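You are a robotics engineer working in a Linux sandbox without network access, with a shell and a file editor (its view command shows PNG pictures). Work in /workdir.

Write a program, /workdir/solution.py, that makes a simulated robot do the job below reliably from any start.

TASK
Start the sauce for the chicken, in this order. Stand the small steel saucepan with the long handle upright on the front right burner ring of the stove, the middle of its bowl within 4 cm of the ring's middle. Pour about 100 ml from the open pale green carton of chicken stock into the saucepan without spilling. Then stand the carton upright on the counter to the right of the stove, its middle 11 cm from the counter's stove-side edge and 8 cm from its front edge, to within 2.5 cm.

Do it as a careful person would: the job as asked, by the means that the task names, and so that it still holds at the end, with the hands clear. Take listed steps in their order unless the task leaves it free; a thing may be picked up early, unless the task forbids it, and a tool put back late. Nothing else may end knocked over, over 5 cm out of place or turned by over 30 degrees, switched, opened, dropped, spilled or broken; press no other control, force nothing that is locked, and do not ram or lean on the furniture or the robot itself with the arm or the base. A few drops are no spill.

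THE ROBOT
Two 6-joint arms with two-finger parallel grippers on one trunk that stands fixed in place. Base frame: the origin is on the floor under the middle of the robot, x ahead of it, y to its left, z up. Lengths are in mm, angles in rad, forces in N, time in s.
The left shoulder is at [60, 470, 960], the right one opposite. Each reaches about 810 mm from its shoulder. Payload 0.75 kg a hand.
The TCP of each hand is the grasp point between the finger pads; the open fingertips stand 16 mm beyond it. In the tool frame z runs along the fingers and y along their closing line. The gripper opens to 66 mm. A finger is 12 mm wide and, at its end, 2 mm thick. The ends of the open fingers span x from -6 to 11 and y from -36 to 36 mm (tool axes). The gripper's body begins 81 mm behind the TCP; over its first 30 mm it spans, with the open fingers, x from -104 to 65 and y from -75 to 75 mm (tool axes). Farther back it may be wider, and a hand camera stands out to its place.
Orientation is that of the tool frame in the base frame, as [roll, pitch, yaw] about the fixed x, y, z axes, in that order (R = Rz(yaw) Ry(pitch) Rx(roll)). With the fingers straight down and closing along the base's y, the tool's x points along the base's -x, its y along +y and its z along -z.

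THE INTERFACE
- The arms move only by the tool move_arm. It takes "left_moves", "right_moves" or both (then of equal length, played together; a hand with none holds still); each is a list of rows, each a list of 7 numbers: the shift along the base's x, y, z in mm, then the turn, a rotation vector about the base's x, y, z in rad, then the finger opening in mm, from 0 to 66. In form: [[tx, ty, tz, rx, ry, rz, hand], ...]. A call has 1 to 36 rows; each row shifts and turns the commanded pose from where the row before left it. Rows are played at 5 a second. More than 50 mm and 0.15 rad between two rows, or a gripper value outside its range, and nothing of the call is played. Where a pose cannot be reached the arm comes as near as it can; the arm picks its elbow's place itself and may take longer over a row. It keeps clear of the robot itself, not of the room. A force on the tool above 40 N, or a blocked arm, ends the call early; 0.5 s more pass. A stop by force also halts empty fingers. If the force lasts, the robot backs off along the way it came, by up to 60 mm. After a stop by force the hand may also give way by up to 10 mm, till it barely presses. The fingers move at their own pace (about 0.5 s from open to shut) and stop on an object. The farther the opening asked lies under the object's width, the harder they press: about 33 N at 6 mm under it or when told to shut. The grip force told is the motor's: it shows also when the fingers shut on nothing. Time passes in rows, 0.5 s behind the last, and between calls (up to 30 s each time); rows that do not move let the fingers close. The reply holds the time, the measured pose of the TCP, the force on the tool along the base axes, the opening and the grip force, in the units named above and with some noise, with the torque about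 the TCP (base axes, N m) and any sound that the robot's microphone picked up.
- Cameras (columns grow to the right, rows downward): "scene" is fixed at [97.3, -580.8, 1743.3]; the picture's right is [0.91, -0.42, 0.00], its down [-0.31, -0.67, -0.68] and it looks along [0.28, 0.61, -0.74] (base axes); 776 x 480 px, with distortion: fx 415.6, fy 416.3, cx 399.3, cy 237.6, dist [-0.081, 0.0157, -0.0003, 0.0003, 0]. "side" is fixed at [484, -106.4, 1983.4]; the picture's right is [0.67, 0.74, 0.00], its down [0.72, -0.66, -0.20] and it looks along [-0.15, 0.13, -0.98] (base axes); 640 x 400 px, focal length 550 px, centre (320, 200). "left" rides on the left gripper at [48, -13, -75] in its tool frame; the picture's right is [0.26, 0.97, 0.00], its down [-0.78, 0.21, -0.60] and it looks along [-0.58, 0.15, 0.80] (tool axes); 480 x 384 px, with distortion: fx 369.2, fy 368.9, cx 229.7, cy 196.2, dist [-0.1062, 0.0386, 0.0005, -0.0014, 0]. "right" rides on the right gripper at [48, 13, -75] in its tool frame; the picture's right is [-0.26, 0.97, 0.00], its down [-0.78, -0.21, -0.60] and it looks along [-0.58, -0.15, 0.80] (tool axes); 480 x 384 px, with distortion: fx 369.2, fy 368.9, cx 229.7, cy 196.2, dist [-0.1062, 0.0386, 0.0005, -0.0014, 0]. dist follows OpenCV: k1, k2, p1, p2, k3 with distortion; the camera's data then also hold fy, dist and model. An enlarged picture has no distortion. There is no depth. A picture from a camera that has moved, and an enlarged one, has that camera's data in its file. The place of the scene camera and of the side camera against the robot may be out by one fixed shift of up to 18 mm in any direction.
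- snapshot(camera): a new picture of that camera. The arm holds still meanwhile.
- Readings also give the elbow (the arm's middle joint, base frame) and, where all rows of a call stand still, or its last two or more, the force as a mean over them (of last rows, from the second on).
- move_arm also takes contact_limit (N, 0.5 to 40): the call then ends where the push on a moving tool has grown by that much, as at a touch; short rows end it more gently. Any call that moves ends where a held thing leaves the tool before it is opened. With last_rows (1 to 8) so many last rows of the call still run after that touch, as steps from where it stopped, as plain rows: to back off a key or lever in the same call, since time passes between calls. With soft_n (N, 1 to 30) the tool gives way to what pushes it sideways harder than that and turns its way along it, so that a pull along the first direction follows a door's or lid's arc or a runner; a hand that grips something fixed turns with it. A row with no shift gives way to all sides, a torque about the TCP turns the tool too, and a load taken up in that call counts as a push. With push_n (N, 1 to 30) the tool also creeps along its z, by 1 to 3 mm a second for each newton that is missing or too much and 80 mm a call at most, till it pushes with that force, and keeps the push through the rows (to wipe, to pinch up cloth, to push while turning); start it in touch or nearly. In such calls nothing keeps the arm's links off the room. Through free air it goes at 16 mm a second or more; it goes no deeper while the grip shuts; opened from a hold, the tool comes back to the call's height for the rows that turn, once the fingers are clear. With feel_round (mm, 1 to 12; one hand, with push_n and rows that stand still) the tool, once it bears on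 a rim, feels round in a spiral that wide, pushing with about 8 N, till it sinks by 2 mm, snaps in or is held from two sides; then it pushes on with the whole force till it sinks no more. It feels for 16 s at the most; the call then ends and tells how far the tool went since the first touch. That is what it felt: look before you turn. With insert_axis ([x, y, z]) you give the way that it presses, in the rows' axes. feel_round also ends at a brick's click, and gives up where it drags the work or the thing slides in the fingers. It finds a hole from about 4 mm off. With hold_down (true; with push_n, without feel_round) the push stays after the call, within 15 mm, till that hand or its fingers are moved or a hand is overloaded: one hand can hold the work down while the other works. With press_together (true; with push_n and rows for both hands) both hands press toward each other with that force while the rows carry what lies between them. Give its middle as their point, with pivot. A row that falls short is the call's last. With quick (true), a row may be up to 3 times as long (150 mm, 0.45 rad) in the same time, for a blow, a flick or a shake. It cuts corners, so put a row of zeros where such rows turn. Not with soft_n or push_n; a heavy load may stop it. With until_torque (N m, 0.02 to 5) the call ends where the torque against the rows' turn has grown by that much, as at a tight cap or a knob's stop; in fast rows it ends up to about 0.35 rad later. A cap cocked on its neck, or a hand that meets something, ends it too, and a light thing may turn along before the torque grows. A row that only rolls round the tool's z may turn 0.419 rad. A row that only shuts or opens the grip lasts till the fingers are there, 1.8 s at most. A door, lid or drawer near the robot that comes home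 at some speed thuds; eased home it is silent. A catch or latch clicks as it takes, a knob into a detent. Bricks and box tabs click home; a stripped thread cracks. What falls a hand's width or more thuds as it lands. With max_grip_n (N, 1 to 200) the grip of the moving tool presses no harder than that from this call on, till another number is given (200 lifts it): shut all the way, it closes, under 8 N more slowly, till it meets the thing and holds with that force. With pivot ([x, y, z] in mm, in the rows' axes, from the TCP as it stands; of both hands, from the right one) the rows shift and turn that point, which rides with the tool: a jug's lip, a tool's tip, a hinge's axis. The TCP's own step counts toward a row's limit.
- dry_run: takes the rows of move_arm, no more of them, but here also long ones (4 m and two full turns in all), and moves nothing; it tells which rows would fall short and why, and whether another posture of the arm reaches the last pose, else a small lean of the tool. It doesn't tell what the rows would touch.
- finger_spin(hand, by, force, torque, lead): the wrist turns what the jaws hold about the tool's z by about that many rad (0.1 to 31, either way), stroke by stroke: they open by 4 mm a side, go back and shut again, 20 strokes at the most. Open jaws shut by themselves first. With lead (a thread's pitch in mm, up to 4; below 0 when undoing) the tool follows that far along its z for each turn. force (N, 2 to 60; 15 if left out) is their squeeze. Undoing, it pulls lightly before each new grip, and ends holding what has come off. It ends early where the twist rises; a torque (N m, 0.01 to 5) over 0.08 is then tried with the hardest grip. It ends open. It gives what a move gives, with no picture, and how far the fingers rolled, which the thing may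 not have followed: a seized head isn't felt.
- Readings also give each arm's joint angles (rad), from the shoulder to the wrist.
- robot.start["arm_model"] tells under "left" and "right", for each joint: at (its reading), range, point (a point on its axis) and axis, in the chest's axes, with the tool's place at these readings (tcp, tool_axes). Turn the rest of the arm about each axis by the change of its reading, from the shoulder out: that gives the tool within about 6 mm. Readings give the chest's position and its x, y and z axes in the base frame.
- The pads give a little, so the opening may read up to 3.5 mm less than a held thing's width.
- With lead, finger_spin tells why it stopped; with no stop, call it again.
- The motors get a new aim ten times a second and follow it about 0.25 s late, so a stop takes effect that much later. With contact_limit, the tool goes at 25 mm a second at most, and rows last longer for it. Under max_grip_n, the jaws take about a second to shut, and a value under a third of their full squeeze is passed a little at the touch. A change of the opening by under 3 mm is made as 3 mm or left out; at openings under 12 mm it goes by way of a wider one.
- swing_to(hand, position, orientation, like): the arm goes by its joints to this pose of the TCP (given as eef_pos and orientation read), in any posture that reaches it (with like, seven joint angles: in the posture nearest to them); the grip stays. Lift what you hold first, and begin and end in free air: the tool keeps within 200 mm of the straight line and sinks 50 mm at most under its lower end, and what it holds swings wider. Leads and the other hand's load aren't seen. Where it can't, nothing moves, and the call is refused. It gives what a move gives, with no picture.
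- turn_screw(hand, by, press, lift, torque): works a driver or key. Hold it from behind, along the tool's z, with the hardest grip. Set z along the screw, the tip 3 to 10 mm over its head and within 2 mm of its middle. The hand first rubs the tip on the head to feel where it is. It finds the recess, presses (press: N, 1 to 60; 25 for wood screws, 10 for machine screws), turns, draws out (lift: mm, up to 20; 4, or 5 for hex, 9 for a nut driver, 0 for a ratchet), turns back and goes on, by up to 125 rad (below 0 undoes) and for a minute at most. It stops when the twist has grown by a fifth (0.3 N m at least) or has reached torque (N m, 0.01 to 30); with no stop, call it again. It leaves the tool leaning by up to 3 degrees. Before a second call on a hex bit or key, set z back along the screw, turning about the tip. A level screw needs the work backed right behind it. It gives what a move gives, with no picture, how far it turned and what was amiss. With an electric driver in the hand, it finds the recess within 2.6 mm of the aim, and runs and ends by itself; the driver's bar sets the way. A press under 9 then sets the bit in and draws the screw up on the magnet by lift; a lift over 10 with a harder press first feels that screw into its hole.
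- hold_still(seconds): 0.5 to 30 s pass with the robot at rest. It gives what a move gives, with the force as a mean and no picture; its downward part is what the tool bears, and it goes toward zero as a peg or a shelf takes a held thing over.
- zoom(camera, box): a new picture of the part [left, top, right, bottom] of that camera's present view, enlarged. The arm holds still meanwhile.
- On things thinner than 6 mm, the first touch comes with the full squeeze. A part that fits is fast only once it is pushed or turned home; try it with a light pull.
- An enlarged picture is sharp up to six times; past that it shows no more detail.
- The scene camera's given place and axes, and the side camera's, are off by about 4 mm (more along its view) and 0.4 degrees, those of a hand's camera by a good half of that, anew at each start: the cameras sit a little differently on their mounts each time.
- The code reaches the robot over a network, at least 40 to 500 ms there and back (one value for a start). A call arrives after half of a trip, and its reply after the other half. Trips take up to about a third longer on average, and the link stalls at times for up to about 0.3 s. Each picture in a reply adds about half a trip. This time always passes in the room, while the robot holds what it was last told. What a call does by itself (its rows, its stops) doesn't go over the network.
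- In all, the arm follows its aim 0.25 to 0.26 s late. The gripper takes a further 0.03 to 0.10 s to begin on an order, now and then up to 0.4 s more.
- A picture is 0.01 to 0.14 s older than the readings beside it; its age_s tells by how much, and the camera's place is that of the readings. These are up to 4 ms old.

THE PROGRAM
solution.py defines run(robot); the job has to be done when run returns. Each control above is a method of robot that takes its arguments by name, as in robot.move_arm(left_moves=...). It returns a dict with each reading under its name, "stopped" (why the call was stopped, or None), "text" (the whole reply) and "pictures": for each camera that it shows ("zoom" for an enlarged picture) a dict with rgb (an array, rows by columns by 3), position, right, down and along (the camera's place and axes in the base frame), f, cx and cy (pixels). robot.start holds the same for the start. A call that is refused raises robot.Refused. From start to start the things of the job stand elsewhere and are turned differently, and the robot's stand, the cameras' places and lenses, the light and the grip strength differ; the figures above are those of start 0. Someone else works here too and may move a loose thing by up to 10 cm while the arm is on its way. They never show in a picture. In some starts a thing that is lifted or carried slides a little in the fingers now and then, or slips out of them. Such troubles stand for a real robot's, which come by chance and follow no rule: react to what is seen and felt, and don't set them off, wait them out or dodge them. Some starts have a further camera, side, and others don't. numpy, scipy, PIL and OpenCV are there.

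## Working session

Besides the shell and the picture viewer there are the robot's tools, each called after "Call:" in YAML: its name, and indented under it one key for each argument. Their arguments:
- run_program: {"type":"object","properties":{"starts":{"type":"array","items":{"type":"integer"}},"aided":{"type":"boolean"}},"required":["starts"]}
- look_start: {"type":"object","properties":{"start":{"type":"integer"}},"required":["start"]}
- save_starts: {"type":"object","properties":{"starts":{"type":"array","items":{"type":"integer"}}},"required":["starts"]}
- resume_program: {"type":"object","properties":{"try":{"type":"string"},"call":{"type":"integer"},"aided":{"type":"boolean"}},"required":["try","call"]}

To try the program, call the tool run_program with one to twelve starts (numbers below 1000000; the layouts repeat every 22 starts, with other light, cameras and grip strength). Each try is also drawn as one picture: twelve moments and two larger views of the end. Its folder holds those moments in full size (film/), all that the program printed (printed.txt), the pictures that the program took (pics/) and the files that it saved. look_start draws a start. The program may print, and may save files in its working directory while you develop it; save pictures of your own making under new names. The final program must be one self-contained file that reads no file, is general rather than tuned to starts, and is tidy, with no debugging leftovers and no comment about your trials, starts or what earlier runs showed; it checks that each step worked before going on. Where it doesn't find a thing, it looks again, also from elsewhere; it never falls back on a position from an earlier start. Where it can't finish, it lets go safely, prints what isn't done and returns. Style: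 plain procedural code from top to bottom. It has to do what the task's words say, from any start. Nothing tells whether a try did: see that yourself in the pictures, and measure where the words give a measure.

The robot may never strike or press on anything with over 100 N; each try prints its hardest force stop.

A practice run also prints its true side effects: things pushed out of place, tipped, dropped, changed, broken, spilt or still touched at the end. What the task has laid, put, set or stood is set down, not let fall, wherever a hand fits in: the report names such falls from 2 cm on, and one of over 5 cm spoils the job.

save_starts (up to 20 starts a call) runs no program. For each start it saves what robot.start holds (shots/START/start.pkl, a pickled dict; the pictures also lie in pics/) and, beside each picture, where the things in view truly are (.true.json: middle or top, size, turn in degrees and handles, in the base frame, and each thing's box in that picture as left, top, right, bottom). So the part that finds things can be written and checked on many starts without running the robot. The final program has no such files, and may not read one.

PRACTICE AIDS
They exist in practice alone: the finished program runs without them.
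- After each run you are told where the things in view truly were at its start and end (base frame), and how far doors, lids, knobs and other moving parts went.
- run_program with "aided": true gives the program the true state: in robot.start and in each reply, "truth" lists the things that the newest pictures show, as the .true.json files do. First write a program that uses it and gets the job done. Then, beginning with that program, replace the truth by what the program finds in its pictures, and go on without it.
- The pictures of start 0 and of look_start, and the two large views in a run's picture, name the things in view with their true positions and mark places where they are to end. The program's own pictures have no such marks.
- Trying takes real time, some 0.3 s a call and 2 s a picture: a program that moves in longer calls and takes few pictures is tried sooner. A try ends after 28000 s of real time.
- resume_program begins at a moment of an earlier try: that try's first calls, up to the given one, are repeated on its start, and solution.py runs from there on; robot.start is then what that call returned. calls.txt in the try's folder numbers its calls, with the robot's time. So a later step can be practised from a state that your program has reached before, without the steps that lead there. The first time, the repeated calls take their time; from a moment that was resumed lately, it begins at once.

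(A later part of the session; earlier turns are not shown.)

```bash
cd /workdir && cat src/p1*.py src/p2*.py
```

```text
"""Saucepan onto the front right ring, 100 ml of stock into it, carton onto the counter.

Lengths are in mm, angles in rad. Poses are 4 x 4 matrices in the robot's base frame.
"""
import itertools

import cv2
import numpy as np
from scipy.ndimage import gaussian_filter1d
from scipy.optimize import least_squares
from scipy.spatial.transform import Rotation

DEG = np.pi / 180
X, Y, Z = np.eye(3)

# The arm: link lengths, and the joint ranges from the shoulder to the wrist.
SHOULDER = {"left": np.array([60., 470., 960.]), "right": np.array([60., -470., 960.])}
UPPER_ARM, FOREARM, HAND, ELBOW_BEND = 305.9, 300., 200., 0.196
JOINT_LOW = np.array([-3.05, -1.81, 0.30, -3.05, -1.83, -3.05])
JOINT_HIGH = np.array([3.05, 1.22, 3.10, 3.05, 2.19, 3.05])
OPEN = 66.

# Balls (x, y, z, radius) that cover the hand, in its tool frame.
FINGER_BALLS = np.array([(2, s * y, z, r) for s in (-1, 1)
                         for y, z, r in ((35, 9, 7), (42, -25, 13), (52, -60, 20))])
PALM_BALLS = np.array([(0, -55, -98, 21), (0, 55, -98, 21), (0, -28, -110, 27), (0, 28, -110, 27),
                       (50, -13, -85, 16), (50, 13, -85, 16), (-80, 0, -108, 30),
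                       (-45, 0, -125, 22), (0, 0, -155, 40), (0, 0, -205, 48)])

# The saucepan: origin under the middle of its bowl, x along the handle.
PAN_RADIUS, PAN_HEIGHT, HANDLE_END, HANDLE_RADIUS = 77., 85., 243., 7.5
WALL_RADIUS, WALL_TOP = 71.6, 82.2
FLOOR_RADIUS, FLOOR_HEIGHT = 60., 5.8
SPLASH_ML, POOL_ML = 11., 44.      # poured when the first splash shows, and more if it fills the floor
HANDLE_GRIP = 125.

# The carton: origin under its middle, x along its wide faces, which the fingers hold.
CARTON_HALF, CARTON_HEIGHT = np.array([45., 29.]), 165.
SPOUT_TOP, SPOUT_RADIUS = 177., 11.
CAVITY, LIP_DEPTH = np.array([88., 56., 163.]), 20.5

# The stove: origin in the middle of the front right ring, x to the back, y to the left.
WORKTOP = 912.
RINGS = ((0, 0, 103.5), (0, 0, 62), (0, 367, 83.5), (0, 367, 49.5), (262, 386, 73.5),
         (262, 386, 43.5))
COUNTER_CORNER = np.array([-160., -200.])

# The job. Things are carried LIFT above the worktop; the carton is gripped anew at STAGE.
CARTON_PLACE = COUNTER_CORNER + (80, -110)
WANTED_ML, ENOUGH_ML = 100., 82.
LIFT = 27.
STAGE = COUNTER_CORNER + (60, -62)

# Room to keep clear of, round the stove: middle x, y, half sizes x, y, rounding, low, high.
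WORKTOP_BLOCK = np.array([(200, 0, 375, 2000, 0, -900, 0)])
KEEP_OUT = np.array([
    (400, 180, 310, 390, 0, 388, 900),      # microwave
    (60, 30, 0, 0, 30, 440, 900),           # its handle
    (400, -340, 321, 130, 0, 0, 325),       # espresso machine
    (77, -356, 0, 0, 67, 185, 337),         # its head
    (42, -366, 0, 12, 34, 0, 130),          # its jug
    (100, -349, 0, 10, 108, 0, 45),         # its tray
    (267, -10, 0, 40, 105, 0, 150),         # back right ring
    (200, 195, 0, 0, 60, 0, 390),           # utensil rest
    (-110, -150, 0, 0, 16, 0, 11),          # the carton's cap
    (0, -950, 260, 520, 0, 0, 45),          # things on the right counter
    (300, -950, 270, 460, 0, 0, 260),
    (300, 900, 380, 300, 0, 0, 70),         # things on the left counter
    (400, 900, 300, 300, 0, 0, 400)])

state = {}


class Trouble(Exception):
    """A step did not work."""


# ---------------------------------------------------------------- geometry

def unit(v):
    v = np.asarray(v, float)
    return v / np.maximum(np.linalg.norm(v, axis=-1, keepdims=True), 1e-9)


def wrap(angle):
    return (angle + np.pi) % (2 * np.pi) - np.pi


def pose(place=(0, 0, 0), turn=(0, 0, 0)):
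    """The pose with this origin and this rotation vector."""
    result = np.eye(4)
    result[:3, :3] = cv2.Rodrigues(np.array(turn, float))[0]
    result[:3, 3] = place
    return result


def turn(vector):
    return pose(turn=vector)


def standing(x, y, yaw, z=WORKTOP):
    return pose((x, y, z), Z * yaw)


def on_stove(place, yaw=0.):
    """An upright pose given in the stove's frame."""
    return state["stove"] @ standing(*place, yaw, 0)


def apart(a, b):
    return np.linalg.norm(a[:2, 3] - b[:2, 3])


def yaw_of(where):
    return np.arctan2(where[1, 0], where[0, 0])


def apply(where, points):
    return np.asarray(points, float) @ where[:3, :3].T + where[:3, 3]


def step_between(a, b):
    """Shift and rotation vector, along the base axes, that lead from pose a to pose b."""
    return b[:3, 3] - a[:3, 3], Rotation.from_matrix(b[:3, :3] @ a[:3, :3].T).as_rotvec()


def stepped(where, shift, spin):
    return pose(where[:3, 3] + shift, spin) @ pose(-where[:3, 3]) @ where


def line_of_poses(a, b, mm=25., rad=0.1):
    """Evenly spaced poses after a, up to b."""
    shift, spin = step_between(a, b)
    n = int(np.ceil(max(np.linalg.norm(shift) / mm, np.linalg.norm(spin) / rad, 1e-3)))
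    return [stepped(a, shift * k / n, spin * k / n) for k in range(1, n + 1)]


def through(poses, mm=25., rad=0.1):
    return [p for a, b in zip(poses, poses[1:]) for p in line_of_poses(a, b, mm, rad)]


# ---------------------------------------------------------------- reach and clearance

def tool_pose(hand, q):
    return (pose(SHOULDER[hand], Z * q[0]) @ turn(Y * (q[1] + ELBOW_BEND))
            @ pose(Z * UPPER_ARM, Y * (q[2] - ELBOW_BEND)) @ pose(Z * FOREARM, Z * q[3])
            @ turn(Y * q[4]) @ pose(Z * HAND, Z * q[5]))


def joints_for(hand, tool, near=None):
    """Joint angles for a tool pose, on the wrist's branch nearest to `near`; None out of reach."""
    wrist = tool[:3, 3] - HAND * tool[:3, 2] - SHOULDER[hand]
    d = np.linalg.norm(wrist)
    if not 130 < d < UPPER_ARM + FOREARM - 2:
        return None
    heading, lean = np.arctan2(wrist[1], wrist[0]), np.arccos(wrist[2] / d)
    upper = lean - np.arccos((UPPER_ARM ** 2 + d * d - FOREARM ** 2) / (2 * UPPER_ARM * d))
    fore = lean + np.arccos((FOREARM ** 2 + d * d - UPPER_ARM ** 2) / (2 * FOREARM * d))
    m = (turn(Z * heading) @ turn(Y * fore))[:3, :3].T @ tool[:3, :3]
    q = np.array([heading, upper - ELBOW_BEND, fore - upper + ELBOW_BEND,
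                  np.arctan2(m[1, 2], m[0, 2]), np.arccos(np.clip(m[2, 2], -1, 1)),
                  np.arctan2(m[2, 1], -m[2, 0])])
    if near is not None:
        flipped = q * [1, 1, 1, 1, -1, 1] + [0, 0, 0, np.pi, 0, np.pi]
        q = near + min(wrap(q - near), wrap(flipped - near), key=lambda v: v @ v)
    return q if (q > JOINT_LOW).all() and (q < JOINT_HIGH).all() else None


def joints_along(hand, path, q=None):
    """Joint angles along a path; None if it leaves the reach or whirls the wrist round."""
    result = []
    for tool in path:
        after = joints_for(hand, tool, q)
        if after is None or (q is not None and np.abs(after - q).max() > 0.6):
            return None
        result.append(after)
        q = after
    return np.array(result)


def ease(qs):
    """How far (rad) postures stay from the joints' ends, the full stretch and a straight wrist."""
    return min((qs - JOINT_LOW).min(), (JOINT_HIGH - qs).min(), np.abs(qs[:, 4]).min())


def placed_balls(where, balls):
    return np.column_stack([apply(where, balls[:, :3]), balls[:, 3]])


def arm_balls(hand, q):
    tool = tool_pose(hand, q)
    elbow = apply(pose(SHOULDER[hand], Z * q[0]) @ turn(Y * (q[1] + ELBOW_BEND)), Z * UPPER_ARM)
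    forearm = np.linspace(apply(tool, -Z * HAND), elbow, 6)[1:]
    return np.vstack([placed_balls(tool, PALM_BALLS), placed_balls(tool, FINGER_BALLS),
                      np.column_stack([forearm, np.full(5, 42)])])


def handle_height(along):
    return 85. + (along - 182.) * 0.13


def handle_balls():
    return np.array([(r, 0, handle_height(r), 10) for r in np.linspace(90, HANDLE_END - 5, 8)])


def pan_balls():
    bowl = [(42 * np.cos(a), 42 * np.sin(a), 42, 36) for a in np.arange(8) * np.pi / 4]
    return np.vstack([bowl, handle_balls()])


def carton_balls():
    body = [(x, y, z, 14) for x in (-34, 0, 34) for y in (-18, 18) for z in np.linspace(11, 154, 6)]
    return np.array(body + [(0, 0, SPOUT_TOP - 10, 15)])


def pan_blocks(pan):
    handle = [(x, 0, 0, 0, 12, z - 12, z + 10) for x, _, z, _ in handle_balls()]
    return pan, np.array([(0, 0, 0, 0, PAN_RADIUS, 0, PAN_HEIGHT)] + handle)


def carton_blocks(carton):
    return carton, np.array([(0, 0, *CARTON_HALF, 0, 0, CARTON_HEIGHT),
                             (0, 0, 0, 0, 14, 0, SPOUT_TOP)])


def surroundings(but=None, worktop=True):
    """The obstacles; whatever has not been found is taken to be anywhere."""
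    feet = [(x, y, 0, 0, 85, 800, 1000) for x, y, _ in SHOULDER.values()]
    obstacles = [(np.eye(4), np.array(feet + [(-100, 0, 290, 650, 0, 0, 845)]))]
    if state["stove"] is None:
        return obstacles + [(np.eye(4), np.array([(800, 0, 500, 2000, 0, 0, 2000)]))]
    obstacles.append((state["stove"], np.vstack([KEEP_OUT] + [WORKTOP_BLOCK] * worktop)))
    for name, blocks in (("pan", pan_blocks), ("carton", carton_blocks)):
        if state[name] is None:
            obstacles.append((state["stove"], WORKTOP_BLOCK + (0, 0, 0, 0, 0, 0, SPOUT_TOP)))
        elif name != but:
            obstacles.append(blocks(state[name]))
    return obstacles


def clearance(balls, obstacles):
    """The least gap between balls and obstacles, each of which is a pose and its blocks."""
    least = np.inf
    for where, blocks in obstacles:
        p = apply(np.linalg.inv(where), balls[:, :3])[:, None]
        d = np.abs(p[..., :2] - blocks[:, :2]) - blocks[:, 2:4]
        flat = np.linalg.norm(np.maximum(d, 0), axis=-1) + np.minimum(d.max(-1), 0) - blocks[:, 4]
        high = np.maximum(blocks[:, 5] - p[..., 2], p[..., 2] - blocks[:, 6])
        gap = (np.hypot(np.maximum(flat, 0), np.maximum(high, 0))
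               + np.minimum(np.maximum(flat, high), 0))
        least = min(least, (gap - balls[:, 3:]).min())
    return least


def arm_clearance(hand, qs, obstacles):
    return clearance(np.vstack([arm_balls(hand, q) for q in qs]), obstacles)


def load_clearance(places, balls, obstacles):
    return clearance(np.vstack([placed_balls(p, balls) for p in places]), obstacles)


# ---------------------------------------------------------------- moving

def tool_now(hand):
    reading = state["reading"]
    spin = Rotation.from_euler("xyz", reading[hand + "_orientation"]).as_rotvec()
    return pose(reading[hand + "_eef_pos"], spin)


def joints_now(hand):
    q = np.delete(np.array(state["reading"][hand + "_joint angles"], float), 2)
    return q * [-1, 1, 1, -1, 1, -1] if hand == "left" else q


def opening_now(hand):
    return state["reading"][hand + "_gripper_width"]


def play(hand, steps):
    """Play (shift, turn) steps; False if the robot stopped before their end."""
    rows = [[*map(float, shift), *map(float, spin), state["grip"][hand]] for shift, spin in steps]
    for first in range(0, len(rows), 36):
        state["reading"] = state["robot"].move_arm(**{hand + "_moves": rows[first:first + 36]})
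        if state["reading"]["stopped"]:
            return False
    return True


def wait(seconds):
    state["reading"] = state["robot"].hold_still(seconds=seconds)


def move(hand, poses, mm=25., rad=0.1):
    """Go in straight lines through the poses; False if the robot stopped on the way.

    The joints' friction alone can stop a stretched arm, which therefore goes on more slowly.
    """
    for pace in (1, 0.3, 0.15):
        path = [tool_now(hand)]
        path += through(path + poses, pace * mm, pace * rad)
        if play(hand, [step_between(a, b) for a, b in zip(path, path[1:])]):
            return True
        if joints_now(hand)[2] > 1.4:
            break
        steps = np.linalg.norm([step_between(tool_now(hand), p) for p in poses], axis=-1)
        poses = poses[np.argmin(steps @ (1, HAND)):]
    return False


def follow(hand, tool, mm, rad):
    """Go straight to a pose in short calls, each of which makes up for the lag of the one before."""
    path = line_of_poses(tool_now(hand), tool, mm, rad)
    return all(move(hand, path[k:k + 4], 1.5 * mm, 1.5 * rad) for k in range(0, len(path), 4))


def settle(hand, tool, within=1.5, tries=3):
    """Take out what the soft joints lag behind a pose."""
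    for _ in range(tries):
        shift, spin = step_between(tool_now(hand), tool)
        miss = np.linalg.norm(shift)
        if (miss < within and np.linalg.norm(spin) < 0.008) or miss > 30:
            break
        spin *= min(1, 0.1 / max(np.linalg.norm(spin), 1e-6))
        play(hand, [(0.7 * shift, 0.7 * spin), (np.zeros(3), np.zeros(3))])


def set_grip(hand, opening):
    state["grip"][hand] = float(opening)
    play(hand, np.zeros((3, 2, 3)))
    return opening_now(hand)


def home_joints(heading=0., roll=0.):
    return np.array([heading, -0.85, 2.0, 0., 1.9, roll])


def travel(hand, goal):
    """Take the empty hand to the posture `goal` through free air, drawing back first if need be."""
    start, obstacles = joints_now(hand), surroundings()
    risen = [joints_for(hand, pose(Z * 60) @ tool_pose(hand, q), q) for q in (start, goal)]
    leaving = [[]] + [[q] for q in (risen[0], home_joints(start[0], start[5])) if q is not None]
    coming = [[]] + [[q] for q in (risen[1], home_joints(goal[0], goal[5])) if q is not None]
    best = None
    for first, last in itertools.product(leaving, coming):
        stops = [start] + first + last + [goal]
        qs = np.vstack([np.linspace(a, b, int(np.abs(b - a).max() / 0.06) + 2)[1:]
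                        for a, b in zip(stops, stops[1:])])
        gaps = np.array([clearance(arm_balls(hand, q), obstacles) for q in qs])
        merit = min(gaps.min(), 40) - 0.05 * np.maximum(40 - gaps, 0).sum() - 0.05 * len(qs)
        if best is None or merit > best[0]:
            best = merit, qs, gaps
    _, qs, gaps = best
    if gaps.min() < min(0, gaps[0] - 3):
        raise Trouble(f"there is no free way for the {hand} hand")
    if not move(hand, [tool_pose(hand, q) for q in qs[::-2][::-1]], mm=48., rad=0.14):
        raise Trouble(f"the {hand} hand met something on its way")
    settle(hand, tool_pose(hand, goal), within=6., tries=1)


def draw_back():
    for hand in SHOULDER:
        if np.abs(joints_now(hand) - home_joints()).max() > 0.15:
            travel(hand, home_joints())
```

```bash
cd /workdir && cat src/p3*.py src/p4*.py
```

```text
# ---------------------------------------------------------------- pictures

def camera_pose(picture):
    u, _, vt = np.linalg.svd(np.column_stack([picture[k] for k in ("right", "down", "along")]))
    result = pose(picture["position"])
    result[:3, :3] = u @ vt
    return result


def project(view, points):
    seen = apply(np.linalg.inv(view["eye"]), points)
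    x, y = np.moveaxis(np.clip(seen[..., :2] / np.maximum(seen[..., 2:], 5), -1.5, 1.5), -1, 0)
    k1, k2, p1, p2, k3 = view.get("dist", np.zeros(5))
    r2 = x * x + y * y
    k = 1 + r2 * (k1 + r2 * (k2 + r2 * k3))
    u = view["cx"] + view["f"] * (x * k + 2 * p1 * x * y + p2 * (r2 + 2 * x * x))
    v = view["cy"] + view.get("fy", view["f"]) * (y * k + p1 * (r2 + 2 * y * y) + 2 * p2 * x * y)
    return np.stack([u, v], -1) - 0.5


def sample(image, pixels):
    """The image's values at any array of pixel places; zero outside it."""
    flat = np.asarray(pixels, np.float32).reshape(-1, 2)
    padded = np.pad(flat, ((0, -len(flat) % 2048), (0, 0))).reshape(-1, 2048, 2)
    values = cv2.remap(image, padded, None, cv2.INTER_LINEAR).reshape(-1, *image.shape[2:])
    return values[:len(flat)].reshape(*pixels.shape[:-1], *image.shape[2:])


def finger_hull(side, opening):
    inner = opening / 2 - 2
    return np.array([(x, side * (inner + y), z) for z, xs, ys in
                     ((18, (-3, 12), (0, 6)), (-45, (-16, 30), (0, 30))) for x in xs for y in ys])


def as_view(camera, picture):
    """A picture with its camera's corrected pose, and the part that the fingers leave free."""
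    view = dict(picture, camera=camera, eye=camera_pose(picture) @ state["correction"][camera])
    view["image"] = cv2.GaussianBlur(picture["rgb"].astype(np.float32), (0, 0), 0.8)
    view["free"] = np.ones(picture["rgb"].shape[:2], np.float32)
    view["pivot"] = view["eye"][:3, 3]
    if camera in SHOULDER:
        tool = camera_pose(picture) @ np.linalg.inv(state["mount"][camera])
        view["pivot"] = tool[:3, 3]
        for side in (-1, 1):
            hull = project(view, apply(tool, finger_hull(side, opening_now(camera))))
            cv2.fillConvexPoly(view["free"], cv2.convexHull(hull.astype(np.int32)), 0)
    return view


def look(camera, points=None):
    """A new picture; with points, an enlarged one of the part that holds them."""
    robot = state["robot"]
    if points is not None:
        whole = robot.start["pictures"][camera]
        eye = tool_now(camera) @ state["mount"][camera] if camera in SHOULDER else camera_pose(whole)
        pixels = project(dict(whole, eye=eye @ state["correction"][camera]), points)
        size = whole["rgb"].shape[1::-1]
        low, high = np.clip(pixels.min(0), 0, size), np.clip(pixels.max(0), 0, size)
        if (high - low).min() > 20:
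            reply = robot.zoom(camera=camera, box=[int(v) for v in (*low, *high)])
            return as_view(camera, reply["pictures"]["zoom"])
    return as_view(camera, robot.snapshot(camera=camera)["pictures"][camera])


# ---------------------------------------------------------------- fitting outlines to pictures
# A guess has seven numbers: an upright thing's place and yaw, and the turn by which the camera
# (for a hand's camera, the whole hand) is off its reading.

def guess_of(where, error=(0, 0, 0)):
    return np.r_[where[:3, 3], yaw_of(where), error]


def pose_of(guess):
    return pose(guess[:3], Z * guess[3])


def eye_in(view, guess):
    """The camera's pose in the frame of the guessed thing."""
    eye = pose(view["pivot"], guess[4:]) @ pose(-view["pivot"]) @ view["eye"]
    return np.linalg.inv(pose_of(guess)) @ eye


def as_read(guess, offset):
    """The reading at which the hand truly has the pose `offset` in the guessed thing's frame."""
    return stepped(pose_of(guess) @ offset, np.zeros(3), -guess[4:])


def drawn(view, guesses, points):
    """The pixels of a thing's points for each guess."""
    guesses = np.atleast_2d(guesses)
    undo = Rotation.from_rotvec(-guesses[:, 4:])
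    axes = (undo * Rotation.from_rotvec(guesses[:, 3:4] * Z)).as_matrix()
    origin = undo.apply(guesses[:, :3] - view["pivot"]) + view["pivot"]
    return project(view, points @ axes.transpose(0, 2, 1) + origin[:, None])


def direction_field(view, thin):
    """At each pixel the doubled angle of its edge, or thin bright line, weighted by its clearness."""
    if ("field", thin) not in view:
        image = np.sqrt(view["image"] + 10)
        if thin:
            xx, yy, xy = (cv2.Sobel(image.mean(-1), -1, *d) for d in ((2, 0), (0, 2), (1, 1)))
            field = np.dstack([xx - yy, 2 * xy]) * ((xx + yy < 0) / (np.hypot(xx - yy, 2 * xy) + 1))[..., None]
        else:
            gx, gy = (cv2.Sobel(image, -1, *d) for d in ((1, 0), (0, 1)))
            xx, yy, xy = (gx * gx).sum(-1), (gy * gy).sum(-1), (gx * gy).sum(-1)
            field = np.dstack([yy - xx, -2 * xy]) / (xx + yy + 6)[..., None]
        view["field", thin] = field * view["free"][..., None]
    return view["field", thin]


def agreement(view, outline, guesses, blur, every=1):
    """How well, from -1 to 1, the outline runs along the picture's edges for each guess."""
    field = cv2.GaussianBlur(direction_field(view, outline is ring_outline), (0, 0), max(blur, 0.7))
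    curves = [curve[::every] for curve in outline(eye_in(view, guesses.mean(0))[:3, 3])]
    inner = np.concatenate([np.arange(len(curve)) > 0 for curve in curves])[1:]
    scores = []
    for part in np.array_split(guesses, len(guesses) // 1000 + 1):
        pixels = drawn(view, part, np.vstack(curves)).astype(np.float32)
        u, v = np.moveaxis(unit(np.diff(pixels, axis=1)[:, inner]), -1, 0)
        edges = sample(field, pixels[:, 1:][:, inner])
        scores.append((edges[..., 0] * (u * u - v * v) + edges[..., 1] * 2 * u * v).mean(1))
    return np.concatenate(scores)


def search(view, outline, expected, spread, count=2500):
    """The guess near the expected one that fits best, by narrowing down a cloud of guesses."""
    random, points = np.random.default_rng(0), np.vstack(outline(eye_in(view, expected)[:3, 3]))
    moved = drawn(view, expected + np.diag(spread), points) - drawn(view, expected, points)
    unsure = np.median(np.linalg.norm(moved, axis=-1), axis=1).max()
    guesses = expected + spread * random.normal(size=(count, 7))
    for step in 0.12 * 0.62 ** np.arange(7):
        merit = agreement(view, outline, guesses, step * unsure)
        merit *= np.exp(-0.01 * (((guesses - expected) / spread) ** 2).sum(1))
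        best = guesses[np.argsort(-merit)[:count // 25]]
        mixed = random.choice(best, (3, count // 2))
        scatter = 0.35 * (mixed[1] - mixed[2]) + step * spread * random.normal(size=mixed[0].shape)
        guesses = np.vstack([best, mixed[0] + scatter])
    return best[0]


def trace(view, pixels, reach, thin):
    """Search across a drawn curve for the edge, or the thin bright line, that it stands for."""
    normal = unit(np.gradient(pixels, axis=0)) @ [[0, 1], [-1, 0]]
    offsets = np.arange(-reach - 3, reach + 3.1, 0.5)
    across = pixels[:, None] + offsets[:, None] * normal[:, None]
    colour, free = sample(view["image"], across), sample(view["free"], across) > 0.99
    if thin:
        grey = colour.mean(-1)
        strength = 2 * np.maximum(grey[:, 6:-6] - np.maximum(grey[:, :-12], grey[:, 12:]), 0)
    else:
        strength = np.linalg.norm(colour[:, 8:-4] - colour[:, 4:-8], axis=-1)
    strength, offsets = np.sqrt(strength) * (free[:, :-12] & free[:, 12:]), offsets[6:-6]
    backed = strength + 2 * gaussian_filter1d(strength, 2, axis=0, mode="nearest")
    best = (backed * np.exp(-0.25 * (offsets / reach) ** 2)).argmax(1).clip(1, len(offsets) - 2)
    before, peak, after = (strength[np.arange(len(best)), best + k] for k in (-1, 0, 1))
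    fine = np.clip(0.5 * (after - before) / np.maximum(2 * peak - before - after, 1e-3), -1, 1)
    in_view = free[:, free.shape[1] // 2]
    found = pixels + normal * (offsets[best] + 0.5 * fine)[:, None]
    return found, normal, np.clip(peak ** 2 / 12 - 0.3, 0, 1) * in_view, in_view


def refine(view, outline, guess, expected, spread):
    """Lay an outline exactly on the edges near it; also gives the share of it that lies on one."""
    for reach in (4, 3, 2):
        curves = outline(eye_in(view, guess)[:3, 3])
        traced = [trace(view, drawn(view, guess, curve)[0], reach, outline is ring_outline)
                  for curve in curves]
        found, normal, weight, in_view = map(np.concatenate, zip(*traced))

        def gaps(guess):
            return ((drawn(view, guess, np.vstack(curves))[0] - found) * normal).sum(1)

        for scale in (reach / 2, reach / 3):
            trust = 0.5 * weight / np.hypot(1, gaps(guess) / scale)
            guess = least_squares(lambda g: np.r_[trust * gaps(g), (g - expected) / spread], guess,
                                  x_scale=spread, max_nfev=4).x
    (u, v), edges = normal.T, sample(direction_field(view, outline is ring_outline), found)
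    along = edges[:, 0] * (v * v - u * u) - edges[:, 1] * 2 * u * v
    on_edge = (np.abs(gaps(guess)) < 1.3) & (along > 0.35)
    return guess, on_edge.sum() / max(in_view.sum(), 0.4 * len(in_view))


def locate(view, outline, expected, spread):
    """The best guess within about `spread` of the expected one, and its share on edges."""
    spread = np.maximum(spread, 1e-5)
    return refine(view, outline, search(view, outline, expected, spread), expected, spread)


def likely_places(view, outline, cue, middle, half, yaws, count):
    """The best few separate guesses from a sweep over a patch of the worktop."""
    step = 5.
    xs, ys = (np.array_split(np.arange(m - h, m + h + 1, step), 4) for m, h in zip(middle, half))
    tiles = [np.array([(x, y, WORKTOP, yaw, 0, 0, 0) for x in some_xs for y in some_ys])
             for some_xs, some_ys, yaw in itertools.product(xs, ys, yaws)]
    blur = 0.4 * step * view["f"] / np.linalg.norm(view["eye"][:3, 3] - (*middle, WORKTOP))
    scores = np.concatenate([agreement(view, outline, tile, blur, every=2) + 0.3 * cue(view, tile)
                             for tile in tiles])
    guesses, chosen = np.vstack(tiles), []
    for _ in range(count):
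        chosen.append(guesses[scores.argmax()])
        scores[np.linalg.norm(guesses[:, :2] - chosen[-1][:2], axis=1) < 16] = -1
    return chosen


# ---------------------------------------------------------------- outlines, as seen from `eye`

def line(a, b, n):
    return np.array(a, float) + np.linspace(0.04, 0.96, n)[:, None] * np.subtract(b, a)


def arc(radius, height, n, middle=0., half=3.1):
    t = middle + np.linspace(-half, half, n)
    return np.column_stack([radius * np.cos(t), radius * np.sin(t), np.full(n, height)])


def ring_outline(eye):
    return [arc(radius, 0, int(0.8 * radius)) + (x, y, 0) for x, y, radius in RINGS]


def rim_outline(eye):
    return [arc(PAN_RADIUS, PAN_HEIGHT, 90), arc(WALL_RADIUS, WALL_TOP, 90)]


def handle_outline(eye):
    axis = line((100, 0, handle_height(100)), (HANDLE_END, 0, handle_height(HANDLE_END)), 40)
    across = HANDLE_RADIUS * unit(np.cross(axis[-1] - axis[0], eye - axis[0]))
    return [axis + across, axis - across]


def pan_outline(eye):
    return rim_outline(eye) + handle_outline(eye)


def carton_outline(eye):
    """The carton's silhouette, and the mouth of its spout."""
    corners = CARTON_HALF * [(1, 1), (-1, 1), (-1, -1), (1, -1)]
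    facing = [eye[1] > CARTON_HALF[1], eye[0] < -CARTON_HALF[0],
              eye[1] < -CARTON_HALF[1], eye[0] > CARTON_HALF[0]]
    curves = [arc(SPOUT_RADIUS, SPOUT_TOP, 24)] if eye[2] > SPOUT_TOP + 15 else []
    for k in range(4):
        a, b = corners[k], corners[(k + 1) % 4]
        if facing[k]:
            curves.append(line((*a, 0), (*b, 0), 12))
        if facing[k] != (eye[2] > CARTON_HEIGHT):
            curves.append(line((*a, CARTON_HEIGHT), (*b, CARTON_HEIGHT), 24))
        if facing[k] != facing[k - 1]:
            curves.append(line((*a, 0), (*a, CARTON_HEIGHT), 40))
    return curves


def finger_outline(eye):
    """The right hand's open fingers, in its tool frame."""
    far, near = 1 - OPEN / 2, 1 + OPEN / 2
    edges = [((9.7, far, 16), (20.7, far, -20), 30), ((9.7, near, 16), (17, near + 9.6, -15), 25)]
    for y in (far, near):
        edges += [((9.7, y, 16), (-0.5, y, 16), 10), ((-0.5, y, 16), (-10.7, y, -35), 40)]
    return [line(*edge) for edge in edges]


# ---------------------------------------------------------------- choosing views, grips and ways
# An approach is a list of tool poses in a thing's frame. From the first two the hand looks at the
# thing, then it comes straight down; the last is the grip.

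def plan_view(hand, target, headings, slopes, distances, obstacles=()):
    """A posture from which the hand's camera looks at a point; earlier choices are preferred."""
    obstacles = surroundings() + list(obstacles)
    above_fingers = turn(np.cross(unit((0.03, -0.12, 1)), Z)) @ np.linalg.inv(state["mount"][hand])
    options = []
    for choice in itertools.product(*map(enumerate, (headings, slopes, distances))):
        ranks, (heading, slope, distance) = zip(*choice)
        sight = pose(target, Z * heading * DEG) @ turn(Y * (90 + slope) * DEG) @ pose(-Z * distance)
        for roll in np.arange(-3, 4) * 0.5:
            q = joints_for(hand, sight @ turn(Z * (roll - np.pi / 2)) @ above_fingers)
            if q is not None:
                cost = 0.3 * sum(ranks) + 0.15 * abs(roll) + 6 * max(0, 0.25 - ease(q[None]))
                options.append((cost, q))
    for _, q in sorted(options, key=lambda option: option[0]):
        if arm_clearance(hand, [q], obstacles) > 30:
            return q
    return None


def handle_approaches():
    """Approaches to the pan's handle with their costs; a slanting grip lets the pan droop least.

    After repeated trouble the costs are shaken up, so that the hand comes from elsewhere.
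    """
    approaches, chance = [], np.random.default_rng(state["troubles"])
    for pitch, roll, flip in itertools.product((45, 55, 30, 15, 0, -15, -30, -45),
                                               (0, -15, 15, -30, 30), (0, 180)):
        if flip or pitch >= 30:
            grip = (pose((HANDLE_GRIP, 0, handle_height(HANDLE_GRIP)), X * roll * DEG)
                    @ turn(Y * (180 + pitch) * DEG) @ turn(Z * flip * DEG))
            cost = abs(abs(pitch) - 43) / 50 + abs(roll) / 40
            cost += np.clip(state["troubles"] - 1, 0, 3) * 0.4 * chance.random()
            approaches.append((cost, [pose(Z * z) @ grip for z in (100, 55, 0)]))
    return approaches


def carton_approaches():
    """Approaches to the top of the carton's wide faces, with their costs."""
    approaches = []
    for (cost, pitch, x), (extra, back, side) in itertools.product(
            ((0, 50, 10), (0.4, 65, 10), (0.8, 80, 10), (0.5, 45, 16), (1.2, 40, 22)),
            ((0, -50, 30), (0, -50, -30), (0.3, -20, 30), (0.3, -20, -30), (0.6, 10, 0))):
        grip = pose((x, 0, 137), Y * (90 + pitch) * DEG)
        shifts = (back, side, 80), (-4, 0, 55), (0, 0, 0)
        approaches.append((cost + extra, [pose(shift) @ grip for shift in shifts]))
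    return approaches


def pouring_grip():
    return pose((-12, 0, 100), Y * 108 * DEG)


def tilted_carton(tilt):
    """The carton's pose, from a spot in the pan, as it tilts to its left; its lip leads the way."""
    angles = np.array([0, 25, 45, 55, 65, 80]) * DEG
    back = np.interp(tilt, angles, [125, 75, 24, 12, 8, 5])
    height = np.interp(tilt, angles, [210, 210, 202, 192, 180, 160])
    return pose((0, -back, height), -X * tilt) @ pose((0, -SPOUT_RADIUS, -SPOUT_TOP))


def pouring_goals(pan):
    """The easiest ways to pour, each as a cost and the carton's poses as it tilts."""
    grip, obstacles, goals = pouring_grip(), surroundings(but="carton"), []
    off_middle = (0, (0, 0, 0)), (0.6, (-12, -10, 0)), (1.6, (-26, -20, 0))
    for heading, (cost, shift) in itertools.product(np.arange(-48, 80, 6), off_middle):
        spot = standing(*pan[:2, 3], heading * DEG) @ pose(shift)
        places = [spot @ tilted_carton(tilt * DEG) for tilt in range(0, 113, 8)]
        qs = joints_along("right", [place @ grip for place in places])
        if qs is not None:
            gap = min(arm_clearance("right", qs, obstacles),
                      load_clearance(places, carton_balls(), obstacles))
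            if gap > 6:
                goals.append((cost + 8 * max(0, 0.4 - ease(qs)) + max(0, 25 - gap) / 8, places))
    return sorted(goals, key=lambda goal: goal[0])[:5]


def standing_goals(place, costs, rise):
    """Goals at a place in the stove's frame, for yaws in degrees with their costs."""
    return [(cost, [pose(Z * z) @ on_stove(place, yaw * DEG) for z in (0, rise / 2, rise)])
            for yaw, cost in costs]


def way_between(start, end, turned, lead, bow):
    """Poses of a lifted thing: with lead 1 it turns first, with -1 last; it bows to the robot."""
    way = []
    for s in np.linspace(0, 1, 17):
        spin, shift = s + lead * min(s, 1 - s), s - lead * min(s, 1 - s)
        x, y = start[:2, 3] + shift * (end - start)[:2, 3] - (bow * np.sin(np.pi * s), 0)
        way.append(standing(x, y, yaw_of(start) + spin * turned, WORKTOP + LIFT))
    return way


def plan_move(name, starts, approaches, goals, hands=("right",), q=None):
    """The easiest way to take a thing from one of its poses to one of the goals; None if none."""
    balls = pan_balls() if name == "pan" else carton_balls()
    obstacles, ways = surroundings(but=name, worktop=False), []
    for start, (cost, ending), lead, bow in itertools.product(starts, goals, (0, 1, -1), (0, 40)):
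        at_first = load_clearance([pose(Z * LIFT) @ start], balls, obstacles)
        for turned in (yaw_of(ending[0]) - yaw_of(start)) % (2 * np.pi) - np.array([0, 2 * np.pi]):
            if abs(turned) < 4.2:
                way = way_between(start, ending[0], turned, lead, bow)
                gap = load_clearance(way, balls, obstacles)
                if gap > min(12, at_first - 2):
                    extra = 0.1 * abs(turned) + bow / 200 + max(0, 45 - gap) / 30
                    ways.append((cost + extra, start, way, ending))
    options = []
    for hand, first, (cost, approach) in itertools.product(hands, starts, approaches):
        qs = joints_along(hand, through([first @ p for p in approach[:1] + approach], 40, 0.2), q)
        if qs is not None:
            options += [(cost + way_cost, hand, approach, qs, start, way, ending)
                        for way_cost, start, way, ending in ways if start is first]
    obstacles, best = surroundings(but=name), None
    for cost, hand, approach, qs, start, way, ending in sorted(options, key=lambda o: o[0]):
        if best and cost >= best["cost"]:
            break
        if joints_for(hand, ending[0] @ approach[-1], qs[-1]) is None:
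            continue
        onward = joints_along(hand, [place @ approach[-1] for place in way + ending], qs[-1])
        if onward is not None:
            qs = np.vstack([qs, onward])
            gap = arm_clearance(hand, qs, obstacles)
            cost += 8 * max(0, 0.25 - ease(qs)) + max(0, 35 - gap) / 15 + max(0, 10 - gap) / 3
            if gap > -6 and not (best and cost >= best["cost"]):
                best = dict(cost=cost, name=name, hand=hand, approach=approach, qs=qs,
                            start=start, way=way, ending=ending)
    return best


def both_ways_round(carton):
    return [carton, carton @ turn(Z * np.pi)]


def plan_pan_to_ring():
    """The handle is left pointing away from the carton's side, and over the stove if it can be.

    On a ring at the end of the pouring arm's reach, the pan stands a little towards that arm.
    """
    to_arm = (SHOULDER["right"] - state["stove"][:3, 3])[:2]
    place = unit(to_arm) * np.interp(np.linalg.norm(to_arm), (740, 790), (0, 12))
    yaws = [(yaw, abs(yaw - 105) / 120) for yaw in (75, 90, 110, 130, 150, 170, 190)]
    return plan_move("pan", [state["pan"]], handle_approaches(), standing_goals(place, yaws, 50),
                     SHOULDER)


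def plan_pouring(carton, goals):
    approaches = [(cost, poses + [pouring_grip()]) for cost, poses in carton_approaches()]
    return plan_move("carton", both_ways_round(carton), approaches, goals)


def plan_carton_to_stage(goals):
    """To a pose at the counter's corner from which the carton can be taken for pouring."""
    pours = [(yaw, plan_pouring(on_stove(STAGE, yaw * DEG), goals)) for yaw in range(-30, 61, 15)]
    yaws = [(yaw, pour["cost"]) for yaw, pour in pours if pour]
    return plan_move("carton", both_ways_round(state["carton"]), carton_approaches(),
                     standing_goals(STAGE, yaws, 55))


def plan_carton_to_place(starts, approaches, rise, q=None):
    yaws = [(yaw, abs(yaw) / 150) for yaw in range(-45, 106, 15)]
    return plan_move("carton", starts, approaches, standing_goals(CARTON_PLACE, yaws, rise), q=q)
```

```bash
cd /workdir && cat src/p5*.py src/p6*.py
```

```text
# ---------------------------------------------------------------- finding things

def spread_in(view, yaw=0.):
    """How far a guess may be off; a hand's camera is less sure of its pose than the fixed one."""
    if view["camera"] == "scene":
        return np.array([4, 4, 2, yaw, 0.001, 0.001, 0.001])
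    return np.array([9, 9, 7, yaw, 0.04, 0.04, 0.02])


def box(where, half, height):
    return apply(where, list(itertools.product((-half[0], half[0]), (-half[1], half[1]), (0, height))))


def brightness(view, guesses, points):
    """The picture's brightness at a thing's points for each guess; negative where out of sight."""
    pixels = drawn(view, guesses, points)
    return np.where(sample(view["free"], pixels) > 0.99, sample(view["image"], pixels).mean(-1), -1)


def no_cue(view, guesses):
    return 0


def bare_steel(view, guesses):
    """From 0 to 1, along how much of the pan's rim the picture is clearly brighter inside."""
    inside, outside = (brightness(view, guesses, arc(radius, PAN_HEIGHT, 60)) for radius in (62, 88))
    seen = np.minimum(inside, outside) >= 0
    return (seen & (inside > 1.25 * outside + 8)).sum(1) / np.maximum(seen.sum(1), 20)


def dark_mouth(view, guesses):
    """From 0 to 1, how much darker the mouth of the carton's spout is than the top all round it."""
    mouth = brightness(view, guesses, arc(4, SPOUT_TOP - 3, 6)).min(1)
    top = np.sort(brightness(view, guesses, arc(22, CARTON_HEIGHT, 16)), axis=1)[:, 2]
    return np.maximum(top - mouth, 0) / (top + 20) * (mouth >= 0)


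def fit_stove(camera, guess):
    """Each fit takes a close picture; it gives the guess and a mark, at least 1 if it is good."""
    view = look(camera, apply(pose_of(guess), np.vstack(ring_outline(None)) * 1.15))
    spread = np.maximum(spread_in(view), [8, 8, 10, 0, 0.007, 0.007, 0.007])
    guess, share = locate(view, ring_outline, guess, spread)
    return view, guess, share / 0.3


def fit_pan(camera, guess):
    view = look(camera, box(pose_of(guess), (HANDLE_END, HANDLE_END), PAN_HEIGHT))
    guess, _ = locate(view, rim_outline, guess, spread_in(view))
    turned = guess + np.outer(np.arange(240) * 1.5 * DEG, np.eye(7)[3])
    scores = [agreement(view, handle_outline, part, 1.5) for part in np.split(turned, 12)]
    guess, share = locate(view, pan_outline, turned[np.argmax(scores)], spread_in(view, 0.02))
    return view, guess, (share + 0.35 * bare_steel(view, guess)[0]) / 0.83


def fit_carton(camera, guess):
    view = look(camera, box(pose_of(guess), CARTON_HALF + 30, SPOUT_TOP + 20))
    guess, share = locate(view, carton_outline, guess, spread_in(view, 0.12))
    return view, guess, (share + 0.4 * dark_mouth(view, guess)[0]) / 0.83


def lookouts(target):
    """Names cameras to search with, and takes the hands to one viewpoint after another."""
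    yield "scene"
    for hand, heading in (("right", 10), ("left", -50), ("right", 40), ("left", -15)):
        q = plan_view(hand, target, heading + np.array([0, -20, 20]), (50, 40, 60), (340, 420, 520, 680))
        if q is not None:
            travel(hand, q)
            yield hand
            draw_back()
    yield "scene"


def find(name):
    """Search the part of the worktop where a thing can be, and note where it stands."""
    outline, cue, fit, yaws, middle, half = {
        "stove": (ring_outline, no_cue, fit_stove, [0], (550, -50), (250, 550)),
        "pan": (rim_outline, bare_steel, fit_pan, [0], (0, 160), (200, 360)),
        "carton": (carton_outline, dark_mouth, fit_carton, np.arange(0, 180, 15) * DEG,
                   (-40, -240), (150, 200))}[name]
    patch = standing(*middle, 0) if name == "stove" else on_stove(middle)
    last_seen, state[name] = state[name], None
    for camera in lookouts(patch[:3, 3] + Z * 70):
        view = look(camera, box(patch, np.add(half, 50), SPOUT_TOP))
        guesses, fits = likely_places(view, outline, cue, patch[:2, 3], half, yaws, 4), []
        if last_seen is not None:
            guesses.insert(1, guess_of(last_seen))
        for guess in guesses:
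            view, guess, mark = fit(camera, guess)
            as_expected = last_seen is not None and apart(pose_of(guess), last_seen) < 30
            fits.append((view, guess, mark + 0.15 * as_expected))
            if mark > 1.2:
                break
        view, guess, mark = max(fits, key=lambda found: found[2])
        if mark >= 1:
            state[name] = standing(*guess[:2], guess[3])
            if camera == "scene" and name == "stove":
                eye = state[name] @ eye_in(view, guess)
                state["correction"][camera] = np.linalg.inv(camera_pose(view)) @ eye
            elif camera == "scene":
                sight = guess[:3] + Z * PAN_HEIGHT - view["eye"][:3, 3]
                state[name][:2, 3] += sight[:2] * (WORKTOP - guess[2]) / sight[2]
            return
    raise Trouble(f"the {name} is not to be seen")


def take_bearings():
    """Measure the stove with the right hand, so that the fixed camera agrees with the arm."""
    places = []
    for heading in (50, 15, 80, -15):
        target = apply(state["stove"], (0, 50, 0))
        q = plan_view("right", target, heading + np.array([0, -12, 12]), (55, 65, 45), (350, 400, 460))
        if q is not None and len(places) < 2:
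            travel("right", q)
            guess, share = locate(look("right"), ring_outline, guess_of(state["stove"]),
                                  [14, 14, 7, 0, 0.05, 0.05, 0.03])
            if share > 0.4:
                places.append(guess[:2])
    if places:
        shift = pose((*np.mean(places, axis=0) - state["stove"][:2, 3], 0))
        eye = camera_pose(state["robot"].start["pictures"]["scene"])
        state["correction"]["scene"] = np.linalg.inv(eye) @ shift @ eye @ state["correction"]["scene"]
        state["stove"] = shift @ state["stove"]
    draw_back()


def calibrate_right_camera():
    """Find how the camera sits on its mount from where it sees its own fingers."""
    mount = state["mount"]["right"]
    view = as_view("right", state["robot"].start["pictures"]["right"])
    view.update(eye=mount, pivot=mount[:3, 3], free=np.ones_like(view["free"]))
    guess, share = locate(view, finger_outline, np.zeros(7), [2.2, 2.2, 2.2, 0, 0.004, 0.004, 0.004])
    if share > 0.45:
        state["correction"]["right"] = np.linalg.inv(mount) @ eye_in(view, guess)


# ---------------------------------------------------------------- taking and setting down

def line_up(plan):
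    """Bring the hand over the thing by its own camera; gives the thing's place as the arm has it."""
    name, hand, approach = plan["name"], plan["hand"], plan["approach"]
    outline, least, within = (pan_outline, 0.42, 4) if name == "pan" else (carton_outline, 0.55, 1.5)
    guess, spread = guess_of(plan["start"]), np.array([10, 10, 5, 0.05, 0.04, 0.04, 0.02])
    for k, hover in enumerate(approach[:1] + approach[1:2] * 4):
        move(hand, [as_read(guess, hover)])
        settle(hand, as_read(guess, hover))
        guess, share = locate(look(hand), outline, guess, spread)
        if share < least or apart(pose_of(guess), plan["start"]) > 30:
            raise Trouble(f"the {name} is not where it was")
        guess[2] = np.clip(guess[2], WORKTOP - 10, WORKTOP + 10)
        spread = np.array([5, 5, 3, 0.02, 0.015, 0.015, 0.01])
        miss, spin = step_between(tool_now(hand), as_read(guess, hover))
        if k and abs(miss @ pose_of(guess)[:3, 1]) < within and abs(spin[2]) < within / 60:
            break
    return guess


def take(plan):
    """Grip the thing and lift it; note how it sits in the hand and how far the reading is off."""
    name, hand, approach = plan["name"], plan["hand"], plan["approach"]
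    least, most = (4, 20) if name == "pan" else (50, 62)
    travel(hand, plan["qs"][0])
    guess = line_up(plan)
    state["rise"][hand] = approach[1][2, 3] - approach[-1][2, 3]
    for offset in approach[2:]:
        tool = as_read(guess, offset)
        arrived = follow(hand, tool, 7., 0.05)
        settle(hand, tool, within=3., tries=2)
        if not arrived or np.linalg.norm(step_between(tool_now(hand), tool)[0]) > 9:
            raise Trouble(f"the fingers did not come down beside the {name}")
    if not least < set_grip(hand, 0) < most:
        raise Trouble(f"the fingers did not close on the {name}")
    bias = np.clip(guess[:2] - plan["start"][:2, 3], -16, 16)
    state["load"] = dict(name=name, hand=hand, least=least, bias=pose((*bias, 0)),
                         grip=np.linalg.inv(standing(*guess[:2], guess[3])) @ tool_now(hand),
                         seat=approach[-1], slid=0., marks=None)
    if np.allclose(approach[-1], pouring_grip()):
        state["load"]["marks"] = print_marks(held_view())
    for _ in range(4):
        carry(plan["way"][:1])
        if load_now()[2, 3] > WORKTOP + LIFT / 2:
            return
    raise Trouble(f"the {name} does not come up")


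def load_now():
    load = state["load"]
    return np.linalg.inv(load["bias"]) @ tool_now(load["hand"]) @ np.linalg.inv(load["grip"])


def tilt_now():
    return np.arccos(load_now()[2, 2])


def holding():
    return state["load"] is not None and opening_now(state["load"]["hand"]) > state["load"]["least"]


def held_view():
    """A picture from the holding hand, with the camera's pose in the frame of the thing as taken."""
    hand, seat = state["load"]["hand"], state["load"]["seat"]
    eye = seat @ state["mount"][hand] @ state["correction"][hand]
    return dict(look(hand), eye=eye, pivot=seat[:3, 3])


def print_marks(view):
    """Distinct spots of the print on the carton's near face: their heights and their looks."""
    step = 0.25
    ys, zs = np.meshgrid(np.arange(-28, 28, step), np.arange(0, CARTON_HEIGHT, step))
    pixels = project(view, np.dstack([np.full_like(ys, -CARTON_HALF[0]), ys, zs]))
    face = np.log1p(sample(view["image"], pixels).mean(-1) / 15)
    detail = np.clip(128 + 300 * (face - cv2.GaussianBlur(face, (0, 0), 8)), 0, 255)
    in_view = cv2.erode(np.uint8(face > 0), np.ones((15, 15)))
    spots, looks = cv2.SIFT_create().detectAndCompute(np.uint8(detail), in_view)
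    return (step * np.array([spot.pt[1] for spot in spots]), looks) if len(spots) > 20 else None


def slide_seen(view):
    """How far the carton has slid down since it was taken; None if the picture does not tell.

    The pouring grip shows its print; a grip at the top shows its outline once it hangs low.
    """
    before = state["load"]["marks"]
    if before is None:
        guess, share = locate(view, carton_outline, guess_of(pose(-30 * Z)),
                              [3, 1, 8, 0, 0.01, 0.04, 0.01])
        return -guess[2] if share > 0.7 and guess[2] < -22 else None
    now = print_marks(view)
    pairs = cv2.BFMatcher().knnMatch(before[1], now[1], 2) if now else []
    drops = np.array([before[0][best.queryIdx] - now[0][best.trainIdx]
                      for best, second in pairs if best.distance < 0.8 * second.distance])
    alike = np.abs(drops[:, None] - drops) < 2
    return np.median(drops[alike[alike.sum(1).argmax()]]) if alike.sum(1).max(initial=0) > 15 else None


def check_grip():
    """Make sure that the thing is still held, and allow for a slide of the carton from now on."""
    load = state["load"]
    if not holding():
        raise Trouble(f"the {load['name']} slipped out of the fingers")
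    slid = slide_seen(held_view()) if load["name"] == "carton" else None
    if slid is not None and abs(slid - load["slid"]) > 2:
        load.update(slid=slid, grip=pose(Z * (slid - load["slid"])) @ load["grip"])
        if load["seat"][2, 3] + slid > CARTON_HEIGHT - 12 and tilt_now() < 0.1:
            raise Trouble("the carton has slid down to the fingertips")


def carry(places, mm=10., rad=0.06, exactly=False):
    """Take the held thing through poses, in short calls with a check of the grip after each."""
    load = state["load"]
    path = through([load_now()] + places, mm, rad)
    for first in range(0, len(path), 4):
        tools = [load["bias"] @ place @ load["grip"] for place in path[first:first + 4]]
        arrived = move(load["hand"], tools, 1.5 * mm, 1.5 * rad)
        check_grip()
        if not arrived:
            raise Trouble(f"the {load['name']} met something on its way")
    if exactly:
        settle(load["hand"], load["bias"] @ places[-1] @ load["grip"], within=2.5)


def set_down():
    """Lower the held thing until the hand sinks no more, then ease the pressure.

    The pan goes no lower than it stood, because a push on its handle would tip it.
    """
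    hand, step = state["load"]["hand"], 4
    lowest = 3 if state["load"]["name"] == "pan" else -25
    heights = [load_now()[2, 3] - WORKTOP]
    while heights[-1] > lowest and holding() and move(hand, [pose(-step * Z) @ tool_now(hand)]):
        heights.append(load_now()[2, 3] - WORKTOP)
        patience = 3 if heights[-1] < 5 else 7
        if len(heights) > patience and heights[-1 - patience] - heights[-1] < 4:
            break
    lag = step * (len(heights) - 1) - (heights[0] - heights[-1])
    if lag > 14:
        move(hand, [pose(Z * (lag - 12)) @ tool_now(hand)], mm=8)
    state[state["load"]["name"]] = standing(*load_now()[:2, 3], yaw_of(load_now()))


def let_go():
    """Set down whatever is held, open the hands and lift them clear."""
    if holding():
        set_down()
    state["load"] = None
    for hand in SHOULDER:
        before, rise = tool_now(hand), state["rise"][hand]
        if state["grip"][hand] < OPEN:
            set_grip(hand, OPEN)
        if rise:
            follow(hand, pose(Z * (rise + 8)) @ before, 10., 0.06)
        state["rise"][hand] = 0


def shift_thing(plan, what):
    if plan is None:
        raise Trouble(f"there is no way to take {what}")
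    take(plan)
    carry(plan["way"], exactly=True)
    let_go()
```

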